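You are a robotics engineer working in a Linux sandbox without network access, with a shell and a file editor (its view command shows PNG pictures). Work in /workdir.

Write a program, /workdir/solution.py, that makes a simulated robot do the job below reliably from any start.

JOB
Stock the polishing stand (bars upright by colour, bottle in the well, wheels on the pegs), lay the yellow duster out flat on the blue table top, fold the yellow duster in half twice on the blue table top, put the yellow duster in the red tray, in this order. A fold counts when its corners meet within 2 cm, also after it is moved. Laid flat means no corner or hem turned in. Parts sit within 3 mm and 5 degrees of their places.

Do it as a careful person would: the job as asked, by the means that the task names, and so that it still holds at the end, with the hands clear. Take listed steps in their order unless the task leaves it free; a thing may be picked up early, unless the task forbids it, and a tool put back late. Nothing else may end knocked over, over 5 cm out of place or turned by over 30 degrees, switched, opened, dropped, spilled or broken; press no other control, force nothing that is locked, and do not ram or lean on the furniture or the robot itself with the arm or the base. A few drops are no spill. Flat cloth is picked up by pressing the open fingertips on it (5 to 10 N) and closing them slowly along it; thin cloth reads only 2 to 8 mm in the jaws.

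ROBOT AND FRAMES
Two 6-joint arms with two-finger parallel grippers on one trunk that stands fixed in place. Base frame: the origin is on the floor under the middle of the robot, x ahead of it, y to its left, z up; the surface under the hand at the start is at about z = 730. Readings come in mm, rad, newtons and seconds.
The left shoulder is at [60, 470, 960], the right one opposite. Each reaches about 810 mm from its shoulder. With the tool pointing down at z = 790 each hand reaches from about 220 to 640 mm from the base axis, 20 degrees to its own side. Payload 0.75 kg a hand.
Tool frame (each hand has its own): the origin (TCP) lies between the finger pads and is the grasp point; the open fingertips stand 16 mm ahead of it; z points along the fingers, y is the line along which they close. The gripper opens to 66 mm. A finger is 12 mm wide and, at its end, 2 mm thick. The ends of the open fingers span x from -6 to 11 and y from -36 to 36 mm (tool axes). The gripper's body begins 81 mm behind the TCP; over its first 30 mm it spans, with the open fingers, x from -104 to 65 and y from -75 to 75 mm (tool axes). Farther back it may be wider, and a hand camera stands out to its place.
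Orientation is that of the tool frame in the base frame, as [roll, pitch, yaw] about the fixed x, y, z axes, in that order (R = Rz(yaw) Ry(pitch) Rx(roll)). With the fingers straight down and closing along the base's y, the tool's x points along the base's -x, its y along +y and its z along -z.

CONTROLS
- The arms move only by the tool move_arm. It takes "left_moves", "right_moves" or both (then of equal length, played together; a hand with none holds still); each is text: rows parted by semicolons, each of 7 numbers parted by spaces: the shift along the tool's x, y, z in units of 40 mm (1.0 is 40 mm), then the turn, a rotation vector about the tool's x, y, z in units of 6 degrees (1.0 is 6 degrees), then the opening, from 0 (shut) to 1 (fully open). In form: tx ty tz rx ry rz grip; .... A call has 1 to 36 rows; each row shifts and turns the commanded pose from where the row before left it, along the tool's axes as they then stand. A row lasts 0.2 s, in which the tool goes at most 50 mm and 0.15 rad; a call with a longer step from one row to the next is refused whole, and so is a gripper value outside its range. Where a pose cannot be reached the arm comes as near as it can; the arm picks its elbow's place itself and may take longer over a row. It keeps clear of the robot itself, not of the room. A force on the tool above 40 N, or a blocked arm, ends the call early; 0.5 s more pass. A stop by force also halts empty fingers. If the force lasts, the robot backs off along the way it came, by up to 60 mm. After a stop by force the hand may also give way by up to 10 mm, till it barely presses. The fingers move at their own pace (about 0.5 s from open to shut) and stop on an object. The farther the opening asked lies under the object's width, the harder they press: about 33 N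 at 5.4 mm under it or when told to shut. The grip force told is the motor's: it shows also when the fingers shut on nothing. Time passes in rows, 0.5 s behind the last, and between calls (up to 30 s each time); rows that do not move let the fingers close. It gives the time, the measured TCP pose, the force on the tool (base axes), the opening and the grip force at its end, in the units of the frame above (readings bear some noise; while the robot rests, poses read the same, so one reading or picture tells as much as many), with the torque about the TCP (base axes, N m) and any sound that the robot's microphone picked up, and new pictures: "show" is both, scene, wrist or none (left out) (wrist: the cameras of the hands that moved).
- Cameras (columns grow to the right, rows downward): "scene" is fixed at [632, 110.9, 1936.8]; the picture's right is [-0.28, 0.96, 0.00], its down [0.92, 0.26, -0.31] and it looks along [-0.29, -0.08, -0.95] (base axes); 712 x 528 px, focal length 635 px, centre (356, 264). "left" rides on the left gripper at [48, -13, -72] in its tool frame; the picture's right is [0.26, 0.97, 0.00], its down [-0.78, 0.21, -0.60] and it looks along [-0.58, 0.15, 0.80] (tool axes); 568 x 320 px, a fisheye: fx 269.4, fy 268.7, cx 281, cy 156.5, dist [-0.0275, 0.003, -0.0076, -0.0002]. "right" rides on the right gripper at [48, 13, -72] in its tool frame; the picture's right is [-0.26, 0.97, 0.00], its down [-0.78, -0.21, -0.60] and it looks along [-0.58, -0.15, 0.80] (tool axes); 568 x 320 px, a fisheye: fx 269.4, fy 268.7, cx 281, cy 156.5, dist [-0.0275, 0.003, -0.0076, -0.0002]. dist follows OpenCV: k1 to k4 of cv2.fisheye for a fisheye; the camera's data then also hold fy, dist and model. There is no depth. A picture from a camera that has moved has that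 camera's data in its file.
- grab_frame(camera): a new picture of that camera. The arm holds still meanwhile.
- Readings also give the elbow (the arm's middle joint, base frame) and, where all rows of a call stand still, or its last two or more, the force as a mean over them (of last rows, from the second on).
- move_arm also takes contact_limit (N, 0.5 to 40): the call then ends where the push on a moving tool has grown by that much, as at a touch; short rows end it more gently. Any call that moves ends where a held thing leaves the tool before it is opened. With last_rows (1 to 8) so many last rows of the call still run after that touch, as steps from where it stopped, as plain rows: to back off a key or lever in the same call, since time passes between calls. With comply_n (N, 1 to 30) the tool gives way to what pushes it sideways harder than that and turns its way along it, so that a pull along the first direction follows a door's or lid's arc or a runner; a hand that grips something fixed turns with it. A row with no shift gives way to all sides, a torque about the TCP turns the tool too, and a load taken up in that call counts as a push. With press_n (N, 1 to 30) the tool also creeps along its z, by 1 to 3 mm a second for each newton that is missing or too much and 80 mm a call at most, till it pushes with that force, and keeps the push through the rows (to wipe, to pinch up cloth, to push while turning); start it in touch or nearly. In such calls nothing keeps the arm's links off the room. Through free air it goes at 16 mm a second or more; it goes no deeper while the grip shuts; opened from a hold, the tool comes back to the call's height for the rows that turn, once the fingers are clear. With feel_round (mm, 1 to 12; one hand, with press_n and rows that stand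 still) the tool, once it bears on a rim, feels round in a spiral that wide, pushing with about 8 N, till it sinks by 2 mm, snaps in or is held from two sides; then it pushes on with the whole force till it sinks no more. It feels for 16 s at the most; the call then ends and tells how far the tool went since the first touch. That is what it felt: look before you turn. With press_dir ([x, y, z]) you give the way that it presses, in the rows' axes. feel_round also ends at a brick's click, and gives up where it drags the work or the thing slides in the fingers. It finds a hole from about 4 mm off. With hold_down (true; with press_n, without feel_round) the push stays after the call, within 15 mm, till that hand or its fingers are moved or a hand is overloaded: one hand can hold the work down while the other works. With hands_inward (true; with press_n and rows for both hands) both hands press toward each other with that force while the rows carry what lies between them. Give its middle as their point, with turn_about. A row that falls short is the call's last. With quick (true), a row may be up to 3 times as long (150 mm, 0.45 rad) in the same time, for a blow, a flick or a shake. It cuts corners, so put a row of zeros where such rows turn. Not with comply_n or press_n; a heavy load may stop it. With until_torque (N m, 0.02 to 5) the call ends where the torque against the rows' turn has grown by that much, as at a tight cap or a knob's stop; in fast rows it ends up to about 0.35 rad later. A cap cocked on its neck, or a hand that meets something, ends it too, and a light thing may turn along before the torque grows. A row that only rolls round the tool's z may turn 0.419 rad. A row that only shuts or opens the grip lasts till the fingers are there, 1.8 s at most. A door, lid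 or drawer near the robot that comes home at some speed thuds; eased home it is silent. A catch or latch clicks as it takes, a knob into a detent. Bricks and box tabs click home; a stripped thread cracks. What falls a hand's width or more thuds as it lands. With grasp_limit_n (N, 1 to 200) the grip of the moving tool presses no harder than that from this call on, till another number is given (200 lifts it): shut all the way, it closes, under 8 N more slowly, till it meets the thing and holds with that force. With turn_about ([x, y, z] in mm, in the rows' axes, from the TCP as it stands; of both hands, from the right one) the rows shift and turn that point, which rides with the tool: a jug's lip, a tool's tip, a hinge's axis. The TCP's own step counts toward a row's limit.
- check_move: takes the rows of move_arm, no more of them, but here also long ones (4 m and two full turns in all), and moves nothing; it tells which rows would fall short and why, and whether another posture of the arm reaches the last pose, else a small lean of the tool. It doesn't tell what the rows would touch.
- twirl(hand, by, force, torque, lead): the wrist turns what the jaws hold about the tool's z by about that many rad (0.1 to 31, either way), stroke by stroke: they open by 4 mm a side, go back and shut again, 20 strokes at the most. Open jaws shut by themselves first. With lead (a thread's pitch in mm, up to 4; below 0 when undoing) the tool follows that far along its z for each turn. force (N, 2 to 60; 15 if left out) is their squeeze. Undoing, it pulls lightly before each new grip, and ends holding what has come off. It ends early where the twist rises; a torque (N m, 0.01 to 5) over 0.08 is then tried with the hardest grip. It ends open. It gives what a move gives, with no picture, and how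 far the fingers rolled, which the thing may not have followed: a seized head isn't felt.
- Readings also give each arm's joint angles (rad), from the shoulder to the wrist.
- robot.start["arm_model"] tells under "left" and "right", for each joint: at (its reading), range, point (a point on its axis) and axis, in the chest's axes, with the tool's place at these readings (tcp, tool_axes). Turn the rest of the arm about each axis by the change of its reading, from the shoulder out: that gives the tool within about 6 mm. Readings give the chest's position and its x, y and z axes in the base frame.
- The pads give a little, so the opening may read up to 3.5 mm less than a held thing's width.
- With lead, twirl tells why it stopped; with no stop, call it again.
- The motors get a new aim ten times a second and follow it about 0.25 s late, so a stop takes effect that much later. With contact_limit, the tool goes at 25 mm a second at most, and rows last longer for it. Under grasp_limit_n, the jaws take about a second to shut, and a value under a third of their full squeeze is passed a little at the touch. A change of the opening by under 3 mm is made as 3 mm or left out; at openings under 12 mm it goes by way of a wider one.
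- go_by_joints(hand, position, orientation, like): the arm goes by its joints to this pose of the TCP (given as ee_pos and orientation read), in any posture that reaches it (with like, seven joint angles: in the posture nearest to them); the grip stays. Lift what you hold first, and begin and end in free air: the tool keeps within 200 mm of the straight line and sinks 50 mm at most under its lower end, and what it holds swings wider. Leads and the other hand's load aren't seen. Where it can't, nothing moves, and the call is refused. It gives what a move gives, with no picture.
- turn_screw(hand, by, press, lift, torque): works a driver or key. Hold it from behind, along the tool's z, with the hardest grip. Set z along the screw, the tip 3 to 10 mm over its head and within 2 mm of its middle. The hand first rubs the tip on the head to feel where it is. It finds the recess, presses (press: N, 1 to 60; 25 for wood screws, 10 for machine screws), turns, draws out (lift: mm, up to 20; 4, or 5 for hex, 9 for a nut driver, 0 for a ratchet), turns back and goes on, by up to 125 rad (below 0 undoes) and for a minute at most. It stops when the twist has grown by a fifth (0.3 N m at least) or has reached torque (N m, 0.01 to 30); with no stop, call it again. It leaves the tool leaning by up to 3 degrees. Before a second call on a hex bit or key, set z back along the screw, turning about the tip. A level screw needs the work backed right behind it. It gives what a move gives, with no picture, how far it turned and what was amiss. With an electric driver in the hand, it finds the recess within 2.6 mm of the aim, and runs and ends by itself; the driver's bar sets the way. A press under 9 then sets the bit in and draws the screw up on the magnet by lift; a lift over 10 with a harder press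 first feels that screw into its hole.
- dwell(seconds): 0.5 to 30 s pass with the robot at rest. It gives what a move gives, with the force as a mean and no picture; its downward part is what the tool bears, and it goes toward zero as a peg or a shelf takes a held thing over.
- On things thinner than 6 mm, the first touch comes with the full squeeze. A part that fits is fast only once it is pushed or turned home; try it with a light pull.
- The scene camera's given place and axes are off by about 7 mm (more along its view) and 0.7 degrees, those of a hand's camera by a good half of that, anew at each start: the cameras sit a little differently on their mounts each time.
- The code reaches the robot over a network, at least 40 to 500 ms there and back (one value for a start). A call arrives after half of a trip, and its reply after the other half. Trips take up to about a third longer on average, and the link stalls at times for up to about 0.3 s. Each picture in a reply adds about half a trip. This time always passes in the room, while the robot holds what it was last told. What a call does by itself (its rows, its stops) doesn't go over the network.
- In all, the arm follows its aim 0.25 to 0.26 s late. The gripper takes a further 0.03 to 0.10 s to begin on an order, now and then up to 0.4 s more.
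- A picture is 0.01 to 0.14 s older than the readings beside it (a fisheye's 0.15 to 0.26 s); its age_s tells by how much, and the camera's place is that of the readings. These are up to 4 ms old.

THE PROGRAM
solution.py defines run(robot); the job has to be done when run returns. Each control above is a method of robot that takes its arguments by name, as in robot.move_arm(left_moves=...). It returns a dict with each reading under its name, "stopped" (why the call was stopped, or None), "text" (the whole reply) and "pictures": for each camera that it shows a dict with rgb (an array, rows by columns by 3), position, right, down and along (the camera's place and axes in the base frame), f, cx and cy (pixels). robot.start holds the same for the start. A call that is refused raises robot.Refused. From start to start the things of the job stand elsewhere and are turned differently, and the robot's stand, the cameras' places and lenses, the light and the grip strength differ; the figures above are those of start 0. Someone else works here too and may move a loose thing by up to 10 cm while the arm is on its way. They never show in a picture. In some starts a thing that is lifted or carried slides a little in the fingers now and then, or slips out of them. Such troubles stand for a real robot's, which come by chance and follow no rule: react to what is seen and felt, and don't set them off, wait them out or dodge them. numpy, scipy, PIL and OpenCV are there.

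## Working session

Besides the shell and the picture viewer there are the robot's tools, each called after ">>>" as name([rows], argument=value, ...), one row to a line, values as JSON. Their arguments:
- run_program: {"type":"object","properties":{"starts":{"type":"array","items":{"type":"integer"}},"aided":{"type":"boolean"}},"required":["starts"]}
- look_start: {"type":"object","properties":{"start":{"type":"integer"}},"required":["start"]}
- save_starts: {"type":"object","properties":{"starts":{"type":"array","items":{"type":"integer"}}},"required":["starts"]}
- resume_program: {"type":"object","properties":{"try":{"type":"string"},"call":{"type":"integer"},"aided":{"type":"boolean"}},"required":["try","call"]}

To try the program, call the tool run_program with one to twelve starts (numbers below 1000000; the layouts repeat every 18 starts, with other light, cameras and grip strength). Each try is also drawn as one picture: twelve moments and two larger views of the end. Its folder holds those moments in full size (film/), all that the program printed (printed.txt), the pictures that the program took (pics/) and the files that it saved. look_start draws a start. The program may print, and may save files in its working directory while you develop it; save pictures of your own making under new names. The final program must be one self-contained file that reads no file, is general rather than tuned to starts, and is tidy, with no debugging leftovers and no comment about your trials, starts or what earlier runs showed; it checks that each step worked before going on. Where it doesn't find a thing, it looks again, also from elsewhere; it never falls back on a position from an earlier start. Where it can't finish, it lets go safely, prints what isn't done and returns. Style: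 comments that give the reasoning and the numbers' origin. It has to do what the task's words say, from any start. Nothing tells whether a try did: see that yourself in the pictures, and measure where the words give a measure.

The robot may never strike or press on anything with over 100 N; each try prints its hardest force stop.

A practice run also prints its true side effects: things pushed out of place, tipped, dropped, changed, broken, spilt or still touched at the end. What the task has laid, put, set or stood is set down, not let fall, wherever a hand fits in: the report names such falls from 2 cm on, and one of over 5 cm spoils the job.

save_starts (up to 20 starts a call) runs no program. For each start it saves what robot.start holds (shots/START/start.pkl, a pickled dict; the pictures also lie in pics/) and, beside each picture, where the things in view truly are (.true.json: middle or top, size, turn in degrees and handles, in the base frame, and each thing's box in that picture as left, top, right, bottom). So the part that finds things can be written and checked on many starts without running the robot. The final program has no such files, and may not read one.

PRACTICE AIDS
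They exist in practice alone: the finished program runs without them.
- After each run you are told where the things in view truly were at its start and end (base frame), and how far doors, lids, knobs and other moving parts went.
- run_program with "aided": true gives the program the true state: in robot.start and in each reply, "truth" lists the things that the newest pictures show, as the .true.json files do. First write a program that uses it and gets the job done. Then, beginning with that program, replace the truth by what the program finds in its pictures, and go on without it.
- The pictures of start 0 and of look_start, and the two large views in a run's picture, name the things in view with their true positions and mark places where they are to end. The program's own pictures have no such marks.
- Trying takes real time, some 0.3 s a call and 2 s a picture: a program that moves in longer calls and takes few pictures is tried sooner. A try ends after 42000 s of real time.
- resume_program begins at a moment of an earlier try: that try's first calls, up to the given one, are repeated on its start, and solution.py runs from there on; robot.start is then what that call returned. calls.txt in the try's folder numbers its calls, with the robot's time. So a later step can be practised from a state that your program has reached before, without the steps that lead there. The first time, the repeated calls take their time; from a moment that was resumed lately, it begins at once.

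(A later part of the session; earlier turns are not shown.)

View /workdir/v/a.png

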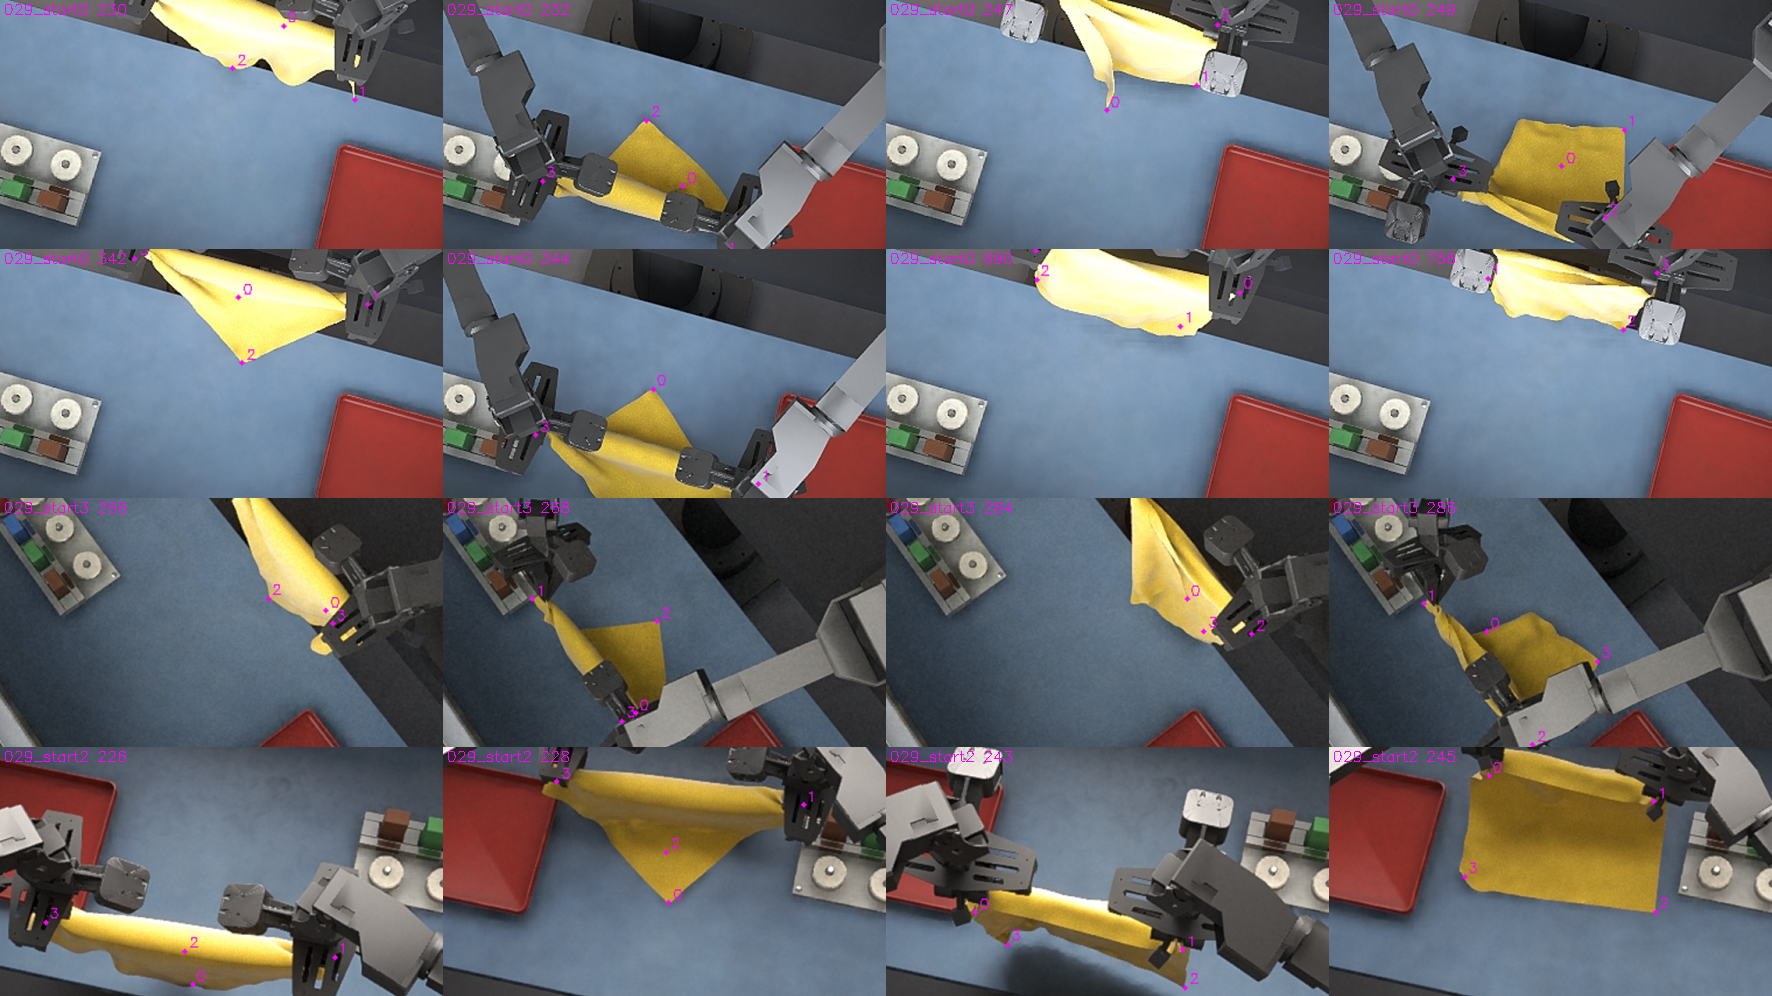

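```bash
cd /workdir
cat > dev/t18.py <<'E'
from off import *
import re
def legs(c,corner,tol=6):
    out=[]
    first=np.argmin(norm(c.outline-corner.point))
    for side in (1,-1):
        idx=(first+side*np.arange(160))%len(c.outline); run=c.outline[idx]-corner.point; L=0
        for k in range(len(run)-1,10,-1):
            way=unit(run[k])
            if np.abs(cross(run[:k],way)).max()<tol and way@corner.legs[side<0]>np.cos(15*DEG): L=norm(run[k]); break
        out.append(int(L))
    return out
if __name__=='__main__':
  ims=[];labels=[]
  for d in sorted(glob.glob('/workdir/runs/029*')):
    L=open(d+'/out.txt').read().split('\n'); res=[]
    ns=[int(l[1:].split()[0]) for l in L if '] trailed' in l]; first=[int(l[1:].split()[0]) for l in L if 'SPREAD?' in l][0]
    for n in [first]+ns:
        v=load(d+'/v%03d.pkl'%n); c=cloth_in(v)
        if not c: continue
        T=np.array([t for t in v.truth if t['name']=='yellow duster'][0]['own_corners'])
        ks=[k for k in c.corners() if k.doubt<3.3]
        s=' '.join('%s%d/%d(%.1f)'%('T' if min(norm(T-at(k.point,2)))<14 else 'f',*legs(c,k),k.doubt) for k in ks)
        res.append(s or '-')
    print(d[-7:],' | '.join(res))
E
cd dev && python3 t18.py; cd ..; python3 - <<'E'
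import pickle,numpy as np
s=pickle.load(open('/workdir/shots/0/start.pkl','rb')); print(np.round(s['arm_model']['left']['range'],2).tolist()); print(np.round(s['arm_model']['right']['range'],2).tolist())
E
python3 dev/sv.py 6 1.55 029_start0:178,188,202,313,371,477 029_start3:217,226,240,326,579,764 029_start7:335,345,373,458,604,515 029_start12:180,203 029_start2:205,215,464
```

```text
_start0 T124/88(2.1) f131/61(2.0) f62/85(2.5) f82/114(3.0) | T77/105(0.8) | f109/97(1.5) T97/159(2.2) | f106/102(3.2) | f133/89(0.8) T117/134(1.4) f59/177(1.9) | T97/108(0.7) | f62/166(1.6) | - | - | - | - | f66/68(1.4) | T59/50(2.6) | - | - | T55/61(1.8) | T85/122(2.0) f121/107(3.2) | - | T122/127(2.2) f96/121(2.6) | T196/116(2.7) f100/195(1.1) | f129/71(2.3) f82/133(1.8)
start12 T72/112(1.8) | f174/45(2.2) | f98/96(1.0) | f51/69(2.8)
_start2 f53/52(3.1) f62/68(2.1) | T158/116(0.9) f114/133(2.4) | - | T72/77(2.2) f238/65(3.2) | f151/71(2.8) | T93/97(3.3) | f54/139(2.6) | f61/97(3.0) | - | - | T92/53(2.2)
_start3 T129/79(1.9) | T75/202(1.0) T195/78(2.6) | T61/102(2.3) T104/60(0.9) | f62/83(2.9) | f73/126(1.1) f125/102(2.0) | - | f170/69(3.2) f128/97(2.7) | T105/83(1.1) f88/135(2.2) | f96/153(3.0) | - | f109/66(2.5) | - | T65/93(1.6) T70/56(2.5) | f117/79(1.5) | T108/162(2.2) f56/104(3.2) | f73/0(3.2) f67/141(3.0) | f122/127(2.1) | f65/96(1.3) | - | f74/142(0.6) T150/89(2.0) | - | f98/153(1.1) f92/96(3.1) | - | - | - | - | T107/71(1.9) f148/107(3.1) | f128/70(2.8)
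_start7 f79/70(1.3) T112/88(2.0) f119/77(1.3) | T61/59(1.9) | - | T166/61(1.0) | - | T76/98(1.6) | f104/96(2.7) | f104/127(2.0) | T66/82(1.2) | f91/105(1.0) | f140/140(1.7) | - | - | f60/121(1.5) f118/59(2.2) | T82/94(2.6) | T58/160(1.7) | f66/143(1.5) | - | - | f69/66(3.0) | T70/109(1.5) | f122/85(3.0) | T102/60(3.1)
_start8 f122/58(1.6) f59/70(2.5) f92/116(3.0) f100/91(3.0) | T65/100(1.8) | f94/175(2.2) | f128/71(1.1) | - | - | T87/73(2.4) | - | - | - | f137/102(1.9) | - | f69/123(2.1) | f103/96(1.3) | f58/55(2.1) | f204/62(2.6) | - | f68/92(0.6) | T111/81(2.3) | - | - | - | - | T171/61(1.8) f110/175(2.0) | - | - | f263/72(2.2) | - | - | - | - | - | - | f65/58(2.7) f53/58(2.0) | f59/63(2.4) | -
[[-3.05, 3.05], [-1.82, 1.22], [0.0, 0.0], [0.03, 3.11], [-3.05, 3.05], [-1.83, 2.2], [-3.05, 3.05]]
[[-3.05, 3.05], [-1.82, 1.22], [0.0, 0.0], [0.03, 3.11], [-3.05, 3.05], [-1.83, 2.2], [-3.05, 3.05]]
```

View /workdir/v/a.png

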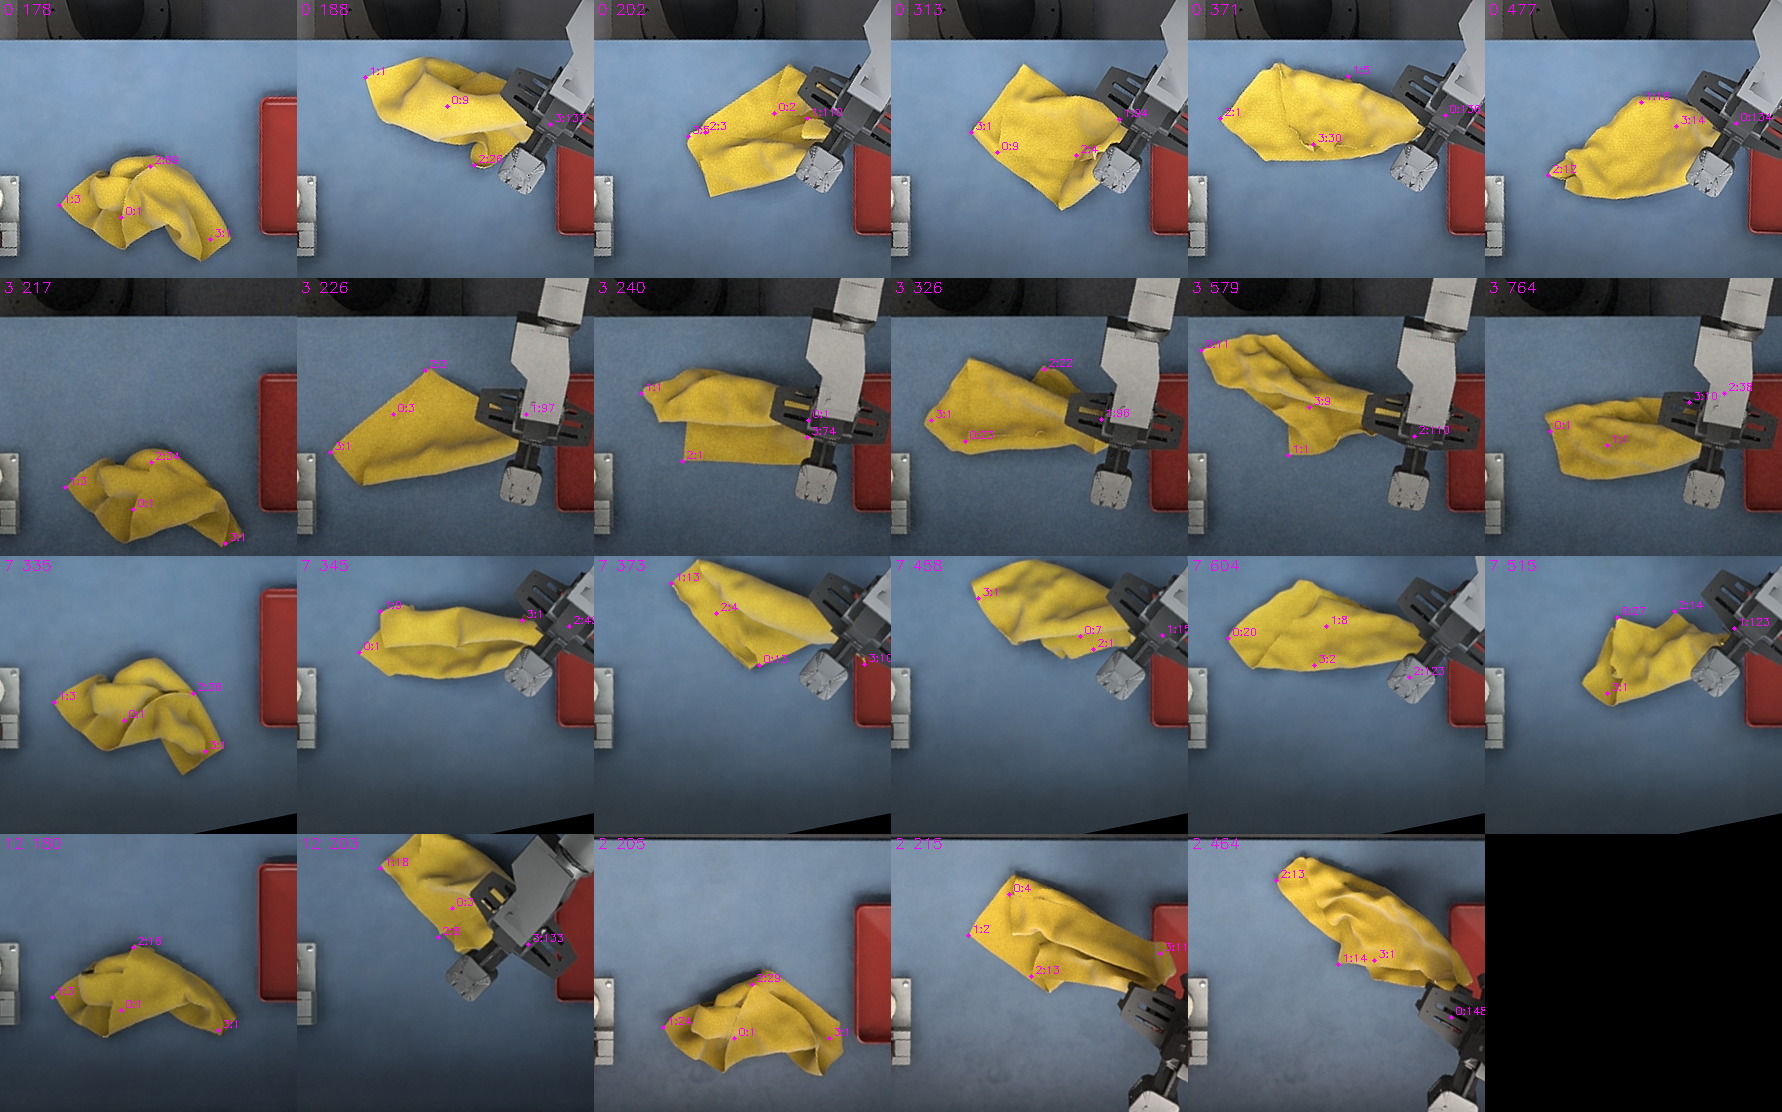

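```bash
cd /workdir; ls; wc -l src/*.py dev/*.py
```

```text
b.sh
build.py
dev
kin0.py
mont.py
pics
runs
shots
solution.py
src
src_old1
src_old2
start0
v
zoom.py
   102 src/00_head.py
   218 src/10_arm.py
   220 src/20_vision.py
   301 src/30_world.py
   216 src/40_parts.py
    78 src/45_room.py
   320 src/50_stock.py
   157 src/55_cloth.py
   177 src/60_hands.py
   232 src/70_duster.py
    66 src/80_fold.py
    32 dev/ba0.py
    28 dev/cam0.py
    68 dev/debug.py
    40 dev/emod.py
    33 dev/exp.py
    24 dev/fing.py
    24 dev/kin0.py
    10 dev/lg.py
  2107 dev/lib.py
    38 dev/main_c1.py
    18 dev/main_c2.py
    17 dev/main_cal.py
    40 dev/main_d1.py
    14 dev/main_d2.py
    27 dev/main_d3.py
    10 dev/main_d4.py
    21 dev/main_e1.py
    29 dev/main_e2.py
    18 dev/main_e3.py
    18 dev/main_e4.py
    17 dev/main_f1.py
    16 dev/main_fr.py
    14 dev/main_h.py
    17 dev/main_p1.py
    16 dev/main_p2.py
    20 dev/main_p3.py
    16 dev/main_s1.py
    33 dev/main_w1.py
    17 dev/off.py
    18 dev/raw.py
    14 dev/rect.py
    20 dev/rect2.py
    30 dev/replay.py
    87 dev/sfit.py
    30 dev/sv.py
    13 dev/t1.py
    13 dev/t10.py
    28 dev/t11.py
    10 dev/t12.py
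    12 dev/t13.py
     9 dev/t14.py
     6 dev/t15.py
    22 dev/t16.py
     4 dev/t17.py
    25 dev/t18.py
    23 dev/t2.py
     9 dev/t3.py
     8 dev/t4.py
    26 dev/t5.py
     8 dev/t6.py
    15 dev/t7.py
    20 dev/t8.py
    11 dev/t9.py
    15 dev/tri.py
  5345 total
```

```bash
cd /workdir; cat src/00_head.py src/10_arm.py
```

```text
"""Stock the polishing stand, spread the duster, fold it twice and put it in the tray.

Lengths are mm, angles rad, poses in the base frame unless a name says otherwise.
"""
import itertools

import cv2
import numpy as np
from scipy.ndimage import gaussian_filter1d, map_coordinates
from scipy.optimize import least_squares
from scipy.spatial.transform import Rotation

TABLE_Z = 730.0
TABLE_HALF = np.array([240.0, 500.0])
PLATFORM_X, PLATFORM_Z = 182.0, 836.0   # front edge and top of the slab that carries the arms
TIP = 16.0                              # the fingertips stand this far ahead of the TCP
FULL_OPEN = 66.0
UP = np.array([0.0, 0.0, 1.0])
DOWN = np.diag([-1.0, 1.0, -1.0])       # fingers down, closing along y, hand camera on the robot's side
DEG = np.pi / 180


class Failed(Exception):
    """A step could not be done."""


def rot_z(angle):
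    c, s = np.cos(angle), np.sin(angle)
    return np.array([[c, -s, 0.0], [s, c, 0.0], [0.0, 0.0, 1.0]])


def rot_y(angle):
    c, s = np.cos(angle), np.sin(angle)
    return np.array([[c, 0.0, s], [0.0, 1.0, 0.0], [-s, 0.0, c]])


def rot(vector):
    return cv2.Rodrigues(np.asarray(vector, float))[0]


def rotvec(matrix):
    return Rotation.from_matrix(matrix).as_rotvec()


def wrap(angle, period=2 * np.pi):
    return (angle + period / 2) % period - period / 2


def unit(vector):
    return vector / (np.linalg.norm(vector, axis=-1, keepdims=True) + 1e-12)


def norm(vector):
    return np.linalg.norm(vector, axis=-1)


def at(xy, height):
    """The point that lies `height` over the table at xy."""
    return np.array([xy[0], xy[1], TABLE_Z + height])


def hand_turn(yaw, lean=0.0):
    """Tool axes with the jaws level: `lean` swings the fingers from straight down toward heading `yaw`."""
    return rot_z(yaw) @ rot_y(-lean) @ DOWN


class Pose:
    """A rigid placement; `a * b` chains two, `a(points)` carries points into the outer frame."""

    def __init__(self, p=(0.0, 0.0, 0.0), R=np.eye(3)):
        self.p, self.R = np.array(p, float), np.array(R, float)

    def __mul__(self, other):
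        return Pose(self(other.p), self.R @ other.R)

    def __call__(self, points):
        return np.asarray(points, float) @ self.R.T + self.p

    def inv(self):
        return Pose(-self.R.T @ self.p, self.R.T)

    def moved(self, shift, turn=(0.0, 0.0, 0.0)):
        """Shifted, and turned about its own origin, along the outer axes."""
        return Pose(self.p + shift, rot(turn) @ self.R)

    def raised(self, height):
        return Pose(self.p + height * UP, self.R)

    def backed(self, distance):
        """Drawn back along its own z."""
        return Pose(self.p - distance * self.R[:, 2], self.R)

    def toward(self, other, part):
        return self.moved(part * (other.p - self.p), part * rotvec(other.R @ self.R.T))

    @property
    def yaw(self):
        return np.arctan2(self.R[1, 0], self.R[0, 0])


def on_table(x, y, yaw=0.0):
    return Pose((x, y, TABLE_Z), rot_z(yaw))
# ---------------------------------------------------------------- arms

ROW_MM, ROW_RAD = 48.0, 0.145           # just under what a row may do


class Arm:
    """One arm. Its joint angles are taken in the right arm's sense and always with the elbow up."""

    def __init__(self, name, start):
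        self.name = name
        model = start["arm_model"][name]
        points, chest = np.array(model["point"]), np.array([0.0, 0.0, start["chest position"][2]])
        upper = points[3] - points[1]
        self.shoulder = points[1] + chest
        self.upper, self.fore = norm(upper), norm(points[5] - points[3])
        self.hand = norm(np.array(model["tcp"]) - points[5])
        self.crook = np.arctan2(norm(upper[:2]), upper[2]) - model["at"][1]
        ranges = np.delete(np.array(model["range"]), 2, axis=0)
        # Stay off the joints' ends, off the stretched elbow and off the straight wrist.
        self.low = np.maximum(ranges[:, 0] + 0.08, [-9, -9, self.crook + 0.27, -2.0, 0.2, -9])
        self.high = np.minimum(ranges[:, 1] - 0.06, [9, 9, 2.75, 2.0, 9, 9])
        self.offset = np.zeros(6)       # true joint angles less their readings, found by calibration
        self.side = np.zeros(6)         # the way each joint last moved, -1 to 1
        self.slack = np.zeros(3)        # how far the aim lies inside what the hand presses on
        self.aim_R = DOWN.copy()        # rows are given in the commanded axes; they start straight down
        self.opening = FULL_OPEN
        self.read(start)

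    def read(self, reply):
        turn = Rotation.from_euler("xyz", reply[self.name + "_orientation"]).as_matrix()
        self.read_pose = Pose(reply[self.name + "_ee_pos"], turn)
        self.read_q = self.solve(self.read_pose)
        self.width = reply[self.name + "_width"]
        self.force = np.array(reply[self.name + "_contact_force"])

    @property
    def q(self):
        return self.read_q + self.offset

    @property
    def pose(self):
        return self.forward(self.q)

    def joints_at(self, q):
        """Elbow and wrist."""
        heading = rot_z(q[0])
        elbow = self.shoulder + heading @ rot_y(q[1] + self.crook)[:, 2] * self.upper
        return elbow, elbow + heading @ rot_y(q[1] + q[2])[:, 2] * self.fore

    def forward(self, q):
        R = rot_z(q[0]) @ rot_y(q[1] + q[2]) @ rot_z(q[3]) @ rot_y(q[4]) @ rot_z(q[5])
        return Pose(self.joints_at(q)[1] + self.hand * R[:, 2], R)

    def solve(self, pose):
        """Joint angles for a tool pose; beyond its reach the arm comes out stretched."""
        w = pose.p - self.hand * pose.R[:, 2] - self.shoulder
        cos_bend = (w @ w - self.upper ** 2 - self.fore ** 2) / (2 * self.upper * self.fore)
        bend = np.arccos(np.clip(cos_bend, -1, 1))
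        slope = np.arctan2(np.hypot(w[0], w[1]), w[2])
        slope -= np.arctan2(self.fore * np.sin(bend), self.upper + self.fore * np.cos(bend))
        heading = np.arctan2(w[1], w[0])
        M = (rot_z(heading) @ rot_y(slope + bend)).T @ pose.R
        return np.array([heading, slope - self.crook, bend + self.crook, np.arctan2(M[1, 2], M[0, 2]),
                         np.arccos(np.clip(M[2, 2], -1, 1)), np.arctan2(M[2, 1], -M[2, 0])])

    def room(self, pose):
        """How far the joint nearest to its limit stays off it; below zero the pose is out of reach."""
        q = self.solve(pose)
        return min((q - self.low).min(), (self.high - q).min())

    def play(self, q):
        """How far friction leaves each joint behind its aim: half the gap between the step responses
        in the two directions. It grows with the load, so at the shoulder with the wrist's reach."""
        reach = norm((self.joints_at(q)[1] - self.shoulder)[:2])
        return np.array([2.2, 2.5 + 0.028 * reach, 4.0, 2.0, 2.0, 1.0]) * 1e-3

    def aims(self, path):
        """Poses to command so that the true hand runs through `path`, friction allowed for."""
        last, side = self.q, self.side.copy()
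        poses, sides = [self.forward(self.read_q + self.play(last) * side).moved(self.slack)], [side]
        for pose in path:
            q = np.clip(self.solve(pose), self.low - 0.05, self.high + 0.05)
            side = np.clip(side + (q - last) / 1e-3, -1, 1)     # a step of 2 mrad counts as a reversal
            poses.append(self.forward(q - self.offset + self.play(q) * side))
            sides.append(side)
            last = q
        return poses, sides

    def swing(self, goal, here=None, speed=34.0):
        """A path through free air: the TCP on a straight line, the wrist unwinding as its joints must."""
        here = here or self.pose
        q0, q1 = self.solve(here), self.solve(goal)

        def along(part):
            by_joints = self.forward(q0 + part * (q1 - q0))
            return Pose(here.p + part * (goal.p - here.p), by_joints.R)

        steps = [along(part) for part in np.linspace(0, 1, 9)]
        if min(self.room(pose) for pose in steps[1:-1]) < min(0.0, self.room(here)):
            def along(part):
                return self.forward(q0 + part * (q1 - q0))
            steps = [along(part) for part in np.linspace(0, 1, 9)]
        return [along(part) for part in eased(rows_needed(steps, speed))]


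def rows_needed(poses, speed):
    pairs = list(zip(poses, poses[1:]))
    return max(sum(norm(b.p - a.p) for a, b in pairs) / speed,
               sum(norm(rotvec(b.R @ a.R.T)) for a, b in pairs) / 0.11)


def eased(rows):
    """Fractions of a way that takes `rows` rows at full speed, with a soft start and stop."""
    count = int(np.ceil(rows + (1.5 if rows > 1 else 0.5)))
    index = np.arange(count) + 0.5
    pace = np.minimum(1.0, np.minimum(index, count - index) / 1.5)
    return np.cumsum(pace) / pace.sum()


def line(start, goal, speed=30.0):
    """A straight path, `speed` mm a row at the most."""
    return [start.toward(goal, part) for part in eased(rows_needed([start, goal], speed))]


def through(poses, speed=30.0):
    return [pose for a, b in zip(poses, poses[1:]) for pose in line(a, b, speed)]


class Mover:
    """Plays paths of true tool poses on the robot."""

    def __init__(self, robot):
        self.robot = robot
        self.left, self.right = Arm("left", robot.start), Arm("right", robot.start)
        self.arms = (self.left, self.right)

    def other(self, arm):
        return self.left if arm is self.right else self.right

    def play(self, paths, openings=None, pressing=False, **options):
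        """Run {arm: poses}. `openings` gives an arm one width, or one for each pose.

        With `pressing` the path ends against something. Returns why the robot stopped, or None.
        """
        count = max(len(path) for path in paths.values())
        tracks = {}
        for arm, path in paths.items():
            widths = list(np.atleast_1d((openings or {}).get(arm, arm.opening)))
            widths += widths[-1:] * (count - len(widths))
            tracks[arm] = (*arm.aims(list(path) + [path[-1]] * (count - len(path))), widths)
        rows = {arm: [] for arm in paths}
        for i in range(count):
            pieces = max(max(norm(aims[i + 1].p - aims[i].p) / ROW_MM,
                             norm(rotvec(aims[i + 1].R @ aims[i].R.T)) / ROW_RAD)
                         for aims, _, _ in tracks.values())
            pieces = int(pieces) + 1
            for arm, (aims, sides, widths) in tracks.items():
                step = ((aims[i + 1].p - aims[i].p) / pieces, rotvec(aims[i + 1].R @ aims[i].R.T) / pieces)
                rows[arm] += [(*step, widths[i], sides[i + 1])] * pieces
        stopped = None
        for first in range(0, len(next(iter(rows.values()))), 36):
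            stopped = self.send({arm: rows[arm][first:first + 36] for arm in paths}, options)
            if stopped:
                break
        for arm, path in paths.items():
            short = path[-1].p[2] - arm.pose.p[2]
            arm.slack = min(0.0, short) * UP if pressing and not stopped else np.zeros(3)
        return stopped

    def send(self, rows, options):
        texts, turns = {}, {}
        for arm, steps in rows.items():
            R, lines, turns[arm] = arm.aim_R, [], []
            for shift, turn, width, _ in steps:
                numbers = [*(R.T @ shift / 40), *(R.T @ turn / (6 * DEG)), np.clip(width / FULL_OPEN, 0, 1)]
                lines.append(" ".join("%.5f" % number for number in numbers))
                R = rot(turn) @ R
                turns[arm].append(R)
            texts[arm.name + "_moves"] = ";".join(lines)
        reply = self.robot.move_arm(**texts, **options)
        for arm in self.arms:
            arm.read(reply)
        for arm, steps in rows.items():
            done = -1
            if reply["stopped"]:
                words = reply["stopped"].replace(":", " ").replace(",", " ").split()
                numbers = [int(b) for a, b in zip(words, words[1:]) if a == "row" and b.isdigit()]
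                done = min(numbers[0], len(steps)) - 1 if numbers else -1
            arm.aim_R, arm.opening, arm.side = turns[arm][done], steps[done][2], steps[done][3]
            if norm(rotvec(arm.aim_R @ arm.read_pose.R.T)) > 5 * DEG:
                arm.aim_R = arm.read_pose.R     # the robot has taken its aim back to where it stands
        return reply["stopped"]

    def go(self, arm, *goals, speed=30.0, opening=None, **options):
        """Straight lines through the goals."""
        openings = None if opening is None else {arm: opening}
        return self.play({arm: through([arm.pose, *goals], speed)}, openings, **options)

    def hold_still(self, openings, rows=1, **options):
        """Rows without motion, in which the fingers go to {arm: width, or one width for each row}."""
        steps = {arm: [(np.zeros(3), np.zeros(3), width, arm.side) for width in np.resize(widths, rows)]
                 for arm, widths in openings.items()}
        return self.send(steps, options)

    def press(self, arm, force, way):
        """Creep straight down, by about `way` mm, till the hand pushes with `force`."""
        rows = min(36, int(max(0.0, way) / 3.2) + 4)        # through the air it creeps 16 mm a second
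        self.play({arm: [arm.pose.raised(-1.5)] * rows}, pressing=True,
                  press_n=force, press_dir=list(arm.aim_R.T @ -UP))

    def settle(self, goals, within=1.2, tries=3):
        """Correct what friction has left between the hands and their goals."""
        for _ in range(tries):
            off = {arm: [goal] for arm, goal in goals.items()
                   if norm((arm.pose.p - goal.p) * [1, 1, 0.5]) > within}
            if not off:
                return
            self.play(off)
```

```bash
cd /workdir; cat src/55_cloth.py
```

```text
# ---------------------------------------------------------------- seeing the duster

SIDE = 292.0                            # of the square duster, measured in pictures of it lying flat
STEP = 2.0


def cross(a, b):
    return a[..., 0] * b[..., 1] - a[..., 1] * b[..., 0]


class Corner:
    """A point of the outline with the directions of the two borders that leave it."""

    def __init__(self, point, legs, bow):
        self.point, self.legs, self.bow = point, legs, bow
        self.inward = unit(legs[0] + legs[1])
        self.angle = np.arccos(np.clip(legs[0] @ legs[1], -1, 1))
        # How unlike the duster's own corner it is, whose hems run straight and at a right angle: 1 to 2 for those.
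        self.doubt = abs(self.angle - np.pi / 2) / (10 * DEG) + bow / 2

    @property
    def clean(self):
        return self.doubt < 3.3

    def inside(self, depth):
        return self.point + depth * self.inward


class Cloth:
    """The duster's outline on the table, counterclockwise, with a point every STEP mm."""

    def __init__(self, view, blob, height):
        self.view = view
        contours = cv2.findContours(blob.astype(np.uint8), cv2.RETR_EXTERNAL, cv2.CHAIN_APPROX_NONE)[0]
        pixels = gaussian_filter1d(max(contours, key=len)[:, 0].astype(float), 1.0, axis=0, mode="wrap")
        pixels = self.on_edge(pixels)
        points = view.lift(pixels, height)[:, :2]
        if cross(points, np.roll(points, -1, 0)).sum() < 0:
            points = points[::-1]
        along = np.r_[0, np.cumsum(norm(points - np.roll(points, -1, 0)))]
        self.outline = np.array([np.interp(np.arange(0, along[-1], STEP), along[:-1], axis) for axis in points.T]).T
        self.area = cross(points, np.roll(points, -1, 0)).sum() / 2
        self.middle = view.lift(mask_pixels(blob).mean(0), height)[:2]
        pixels = view.project(np.c_[self.outline, np.full(len(self.outline), TABLE_Z + height)])
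        columns, rows = np.rint(pixels).astype(int).T
        self.free = view.shows(pixels) & grown(view.clear, -3)[rows.clip(0, blob.shape[0] - 1),
                                                               columns.clip(0, blob.shape[1] - 1)]

    def on_edge(self, pixels):
        """Move border pixels to where the colour is half way from yellow to its surroundings."""
        along = unit(np.roll(pixels, -2, 0) - np.roll(pixels, 2, 0))
        normals, offsets = np.c_[-along[:, 1], along[:, 0]], np.arange(-3, 3.1, 0.5)
        yellow = self.view.colours(pixels[:, None] + offsets[:, None] * normals[:, None]) @ (1.0, 0.3, -1.0)
        change = np.diff(yellow, axis=1) ** 2
        shift = change @ (offsets[1:] - 0.25) / (change.sum(1) + 1e-6)
        return pixels + gaussian_filter1d(shift, 1.0, mode="wrap")[:, None] * normals

    def corners(self):
        """The outline's convex bends, sharpest first."""
        points, span = self.outline, int(30 / STEP)
        back, ahead = unit(np.roll(points, span, 0) - points), unit(np.roll(points, -span, 0) - points)
        angles = np.arctan2(cross(ahead, back), np.sum(ahead * back, 1)) % (2 * np.pi)
        found = []
        for k in np.argsort(angles):
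            around = np.arange(k - span, k + span + 1) % len(points)
            if angles[k] > 140 * DEG or angles[around].min() < angles[k] or not self.free[around[5:-5]].all():
                continue
            lines, bow = [], 0.0
            for side in (1, -1):
                leg = (k + side * np.arange(int(8 / STEP), int(60 / STEP))) % len(points)
                leg = points[leg[self.free[leg]]] if self.free[leg].sum() > 8 else points[leg]
                axes = np.linalg.svd(leg - leg.mean(0))[2]
                lines.append((leg.mean(0), axes[0] * np.sign(axes[0] @ (leg.mean(0) - points[k]))))
                bow = max(bow, np.abs((leg - leg.mean(0)) @ axes[1]).max())
            (a, u), (b, v) = lines
            meet = a + u * cross(b - a, v) / (cross(u, v) + 1e-9)
            blunt = norm(meet - points[k])
            found.append(Corner(meet if blunt < 8 else points[k], (u, v), max(bow, blunt / 3)))
        return found

    def hems(self, least=235.0):
        """Straight stretches of the outline that begin at a clean corner: (start, end, whole), counterclockwise.
        The whole ones, which end at a second corner, come first; then the longer ones."""
        corners, found = [corner for corner in self.corners() if corner.clean], []
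        for corner, side in itertools.product(corners, (1, -1)):
            first = np.argmin(norm(self.outline - corner.point))
            indices = (first + side * np.arange(int((SIDE + 24) / STEP))) % len(self.outline)
            run = self.outline[indices] - corner.point
            for k in range(len(run) - 1, int(least / STEP), -1):
                way = unit(run[k])
                if (np.abs(cross(run[:k], way)).max() < 14 and way @ corner.legs[side < 0] > np.cos(20 * DEG)
                        and norm(run[k]) > least and self.free[indices[:k]].mean() > 0.8):
                    partners = [other.point for other in corners if norm(other.point - corner.point - run[k]) < 28
                                and norm(other.point - corner.point) > SIDE - 30]
                    ends = corner.point, partners[0] if partners else corner.point + run[k - 7]
                    found.append((*ends[::side], bool(partners)))
                    break
        return sorted(found, key=lambda hem: (not hem[2], hem[0][0] + hem[1][0] if hem[2] else -norm(hem[0] - hem[1])))

    def rectangle(self):
        """Corners of the rectangle along whose sides most of the outline runs, counterclockwise."""
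        points = self.outline[self.free]
        (x, y), size, angle = cv2.minAreaRect(points.astype(np.float32))

        def misses(v):
            local = np.abs((points - v[:2]) @ rot_z(v[2])[:2, :2])
            return (local - v[3:]).max(1)

        v = least_squares(misses, [x, y, angle * DEG, size[0] / 2, size[1] / 2], loss="cauchy",
                          f_scale=2.0, x_scale=[1, 1, 0.01, 1, 1]).x
        return v[:2] + (v[3:] * [(1, 1), (-1, 1), (-1, -1), (1, -1)]) @ rot_z(v[2])[:2, :2].T

    def frame(self):
        """That rectangle's middle, the direction of its sides that point away from the robot, and its depth and width."""
        corners = self.rectangle()
        sides = np.roll(corners, -1, 0) - corners
        k = np.argmax(unit(sides)[:, 0])
        return corners.mean(0), unit(sides[k]), norm(sides[[k, k - 1]])

    def chord(self, point, way, half_width=12.0):
        """The middle and the length of the cloth's extent along `way` through a point."""
        offsets = self.outline - point
        along = offsets[np.abs(cross(offsets, way)) < half_width] @ way
        if not along.min(initial=0) < 0 < along.max(initial=0):
            raise Lost
        back, front = np.median(along[along < 0]), np.median(along[along > 0])
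        return point + (back + front) / 2 * way, front - back

    def nearest(self, point):
        return self.outline[np.argmin(norm(self.outline - point))]

    def inside(self, point, depth, aside):
        """The spot `depth` inside the outline, so far clockwise from a point of it."""
        k = np.argmin(norm(self.outline - point)) - int(aside / STEP)
        before, here, after = self.outline[np.arange(k - 6, k + 7, 6) % len(self.outline)]
        return here + depth * left_of(unit(after - before))

    def flat(self):
        """Whether the whole square shows, with four sharp corners."""
        corners = self.rectangle()
        sharp = [corner.point for corner in self.corners() if corner.doubt < 3.6]
        return (self.area > 0.965 * SIDE ** 2 and np.abs(sides_of(corners) - SIDE).max() < 9 and len(sharp) == 4
                and self.shortfall(corners) < 16)

    def shortfall(self, corners):
        """How far the outline stays from the worst of these corners."""
        return max(norm(self.outline - corner).min() for corner in corners)


def sides_of(corners):
    return norm(corners - np.roll(corners, -1, 0))


def cloth_in(view, height=2.0):
    """The duster as a picture shows it, taken to lie so high over the table; None if it doesn't show."""
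    found = blobs(grown(grown(view.painted("yellow"), 2), -2), 300)
    return Cloth(view, found[0], height) if found else None
```

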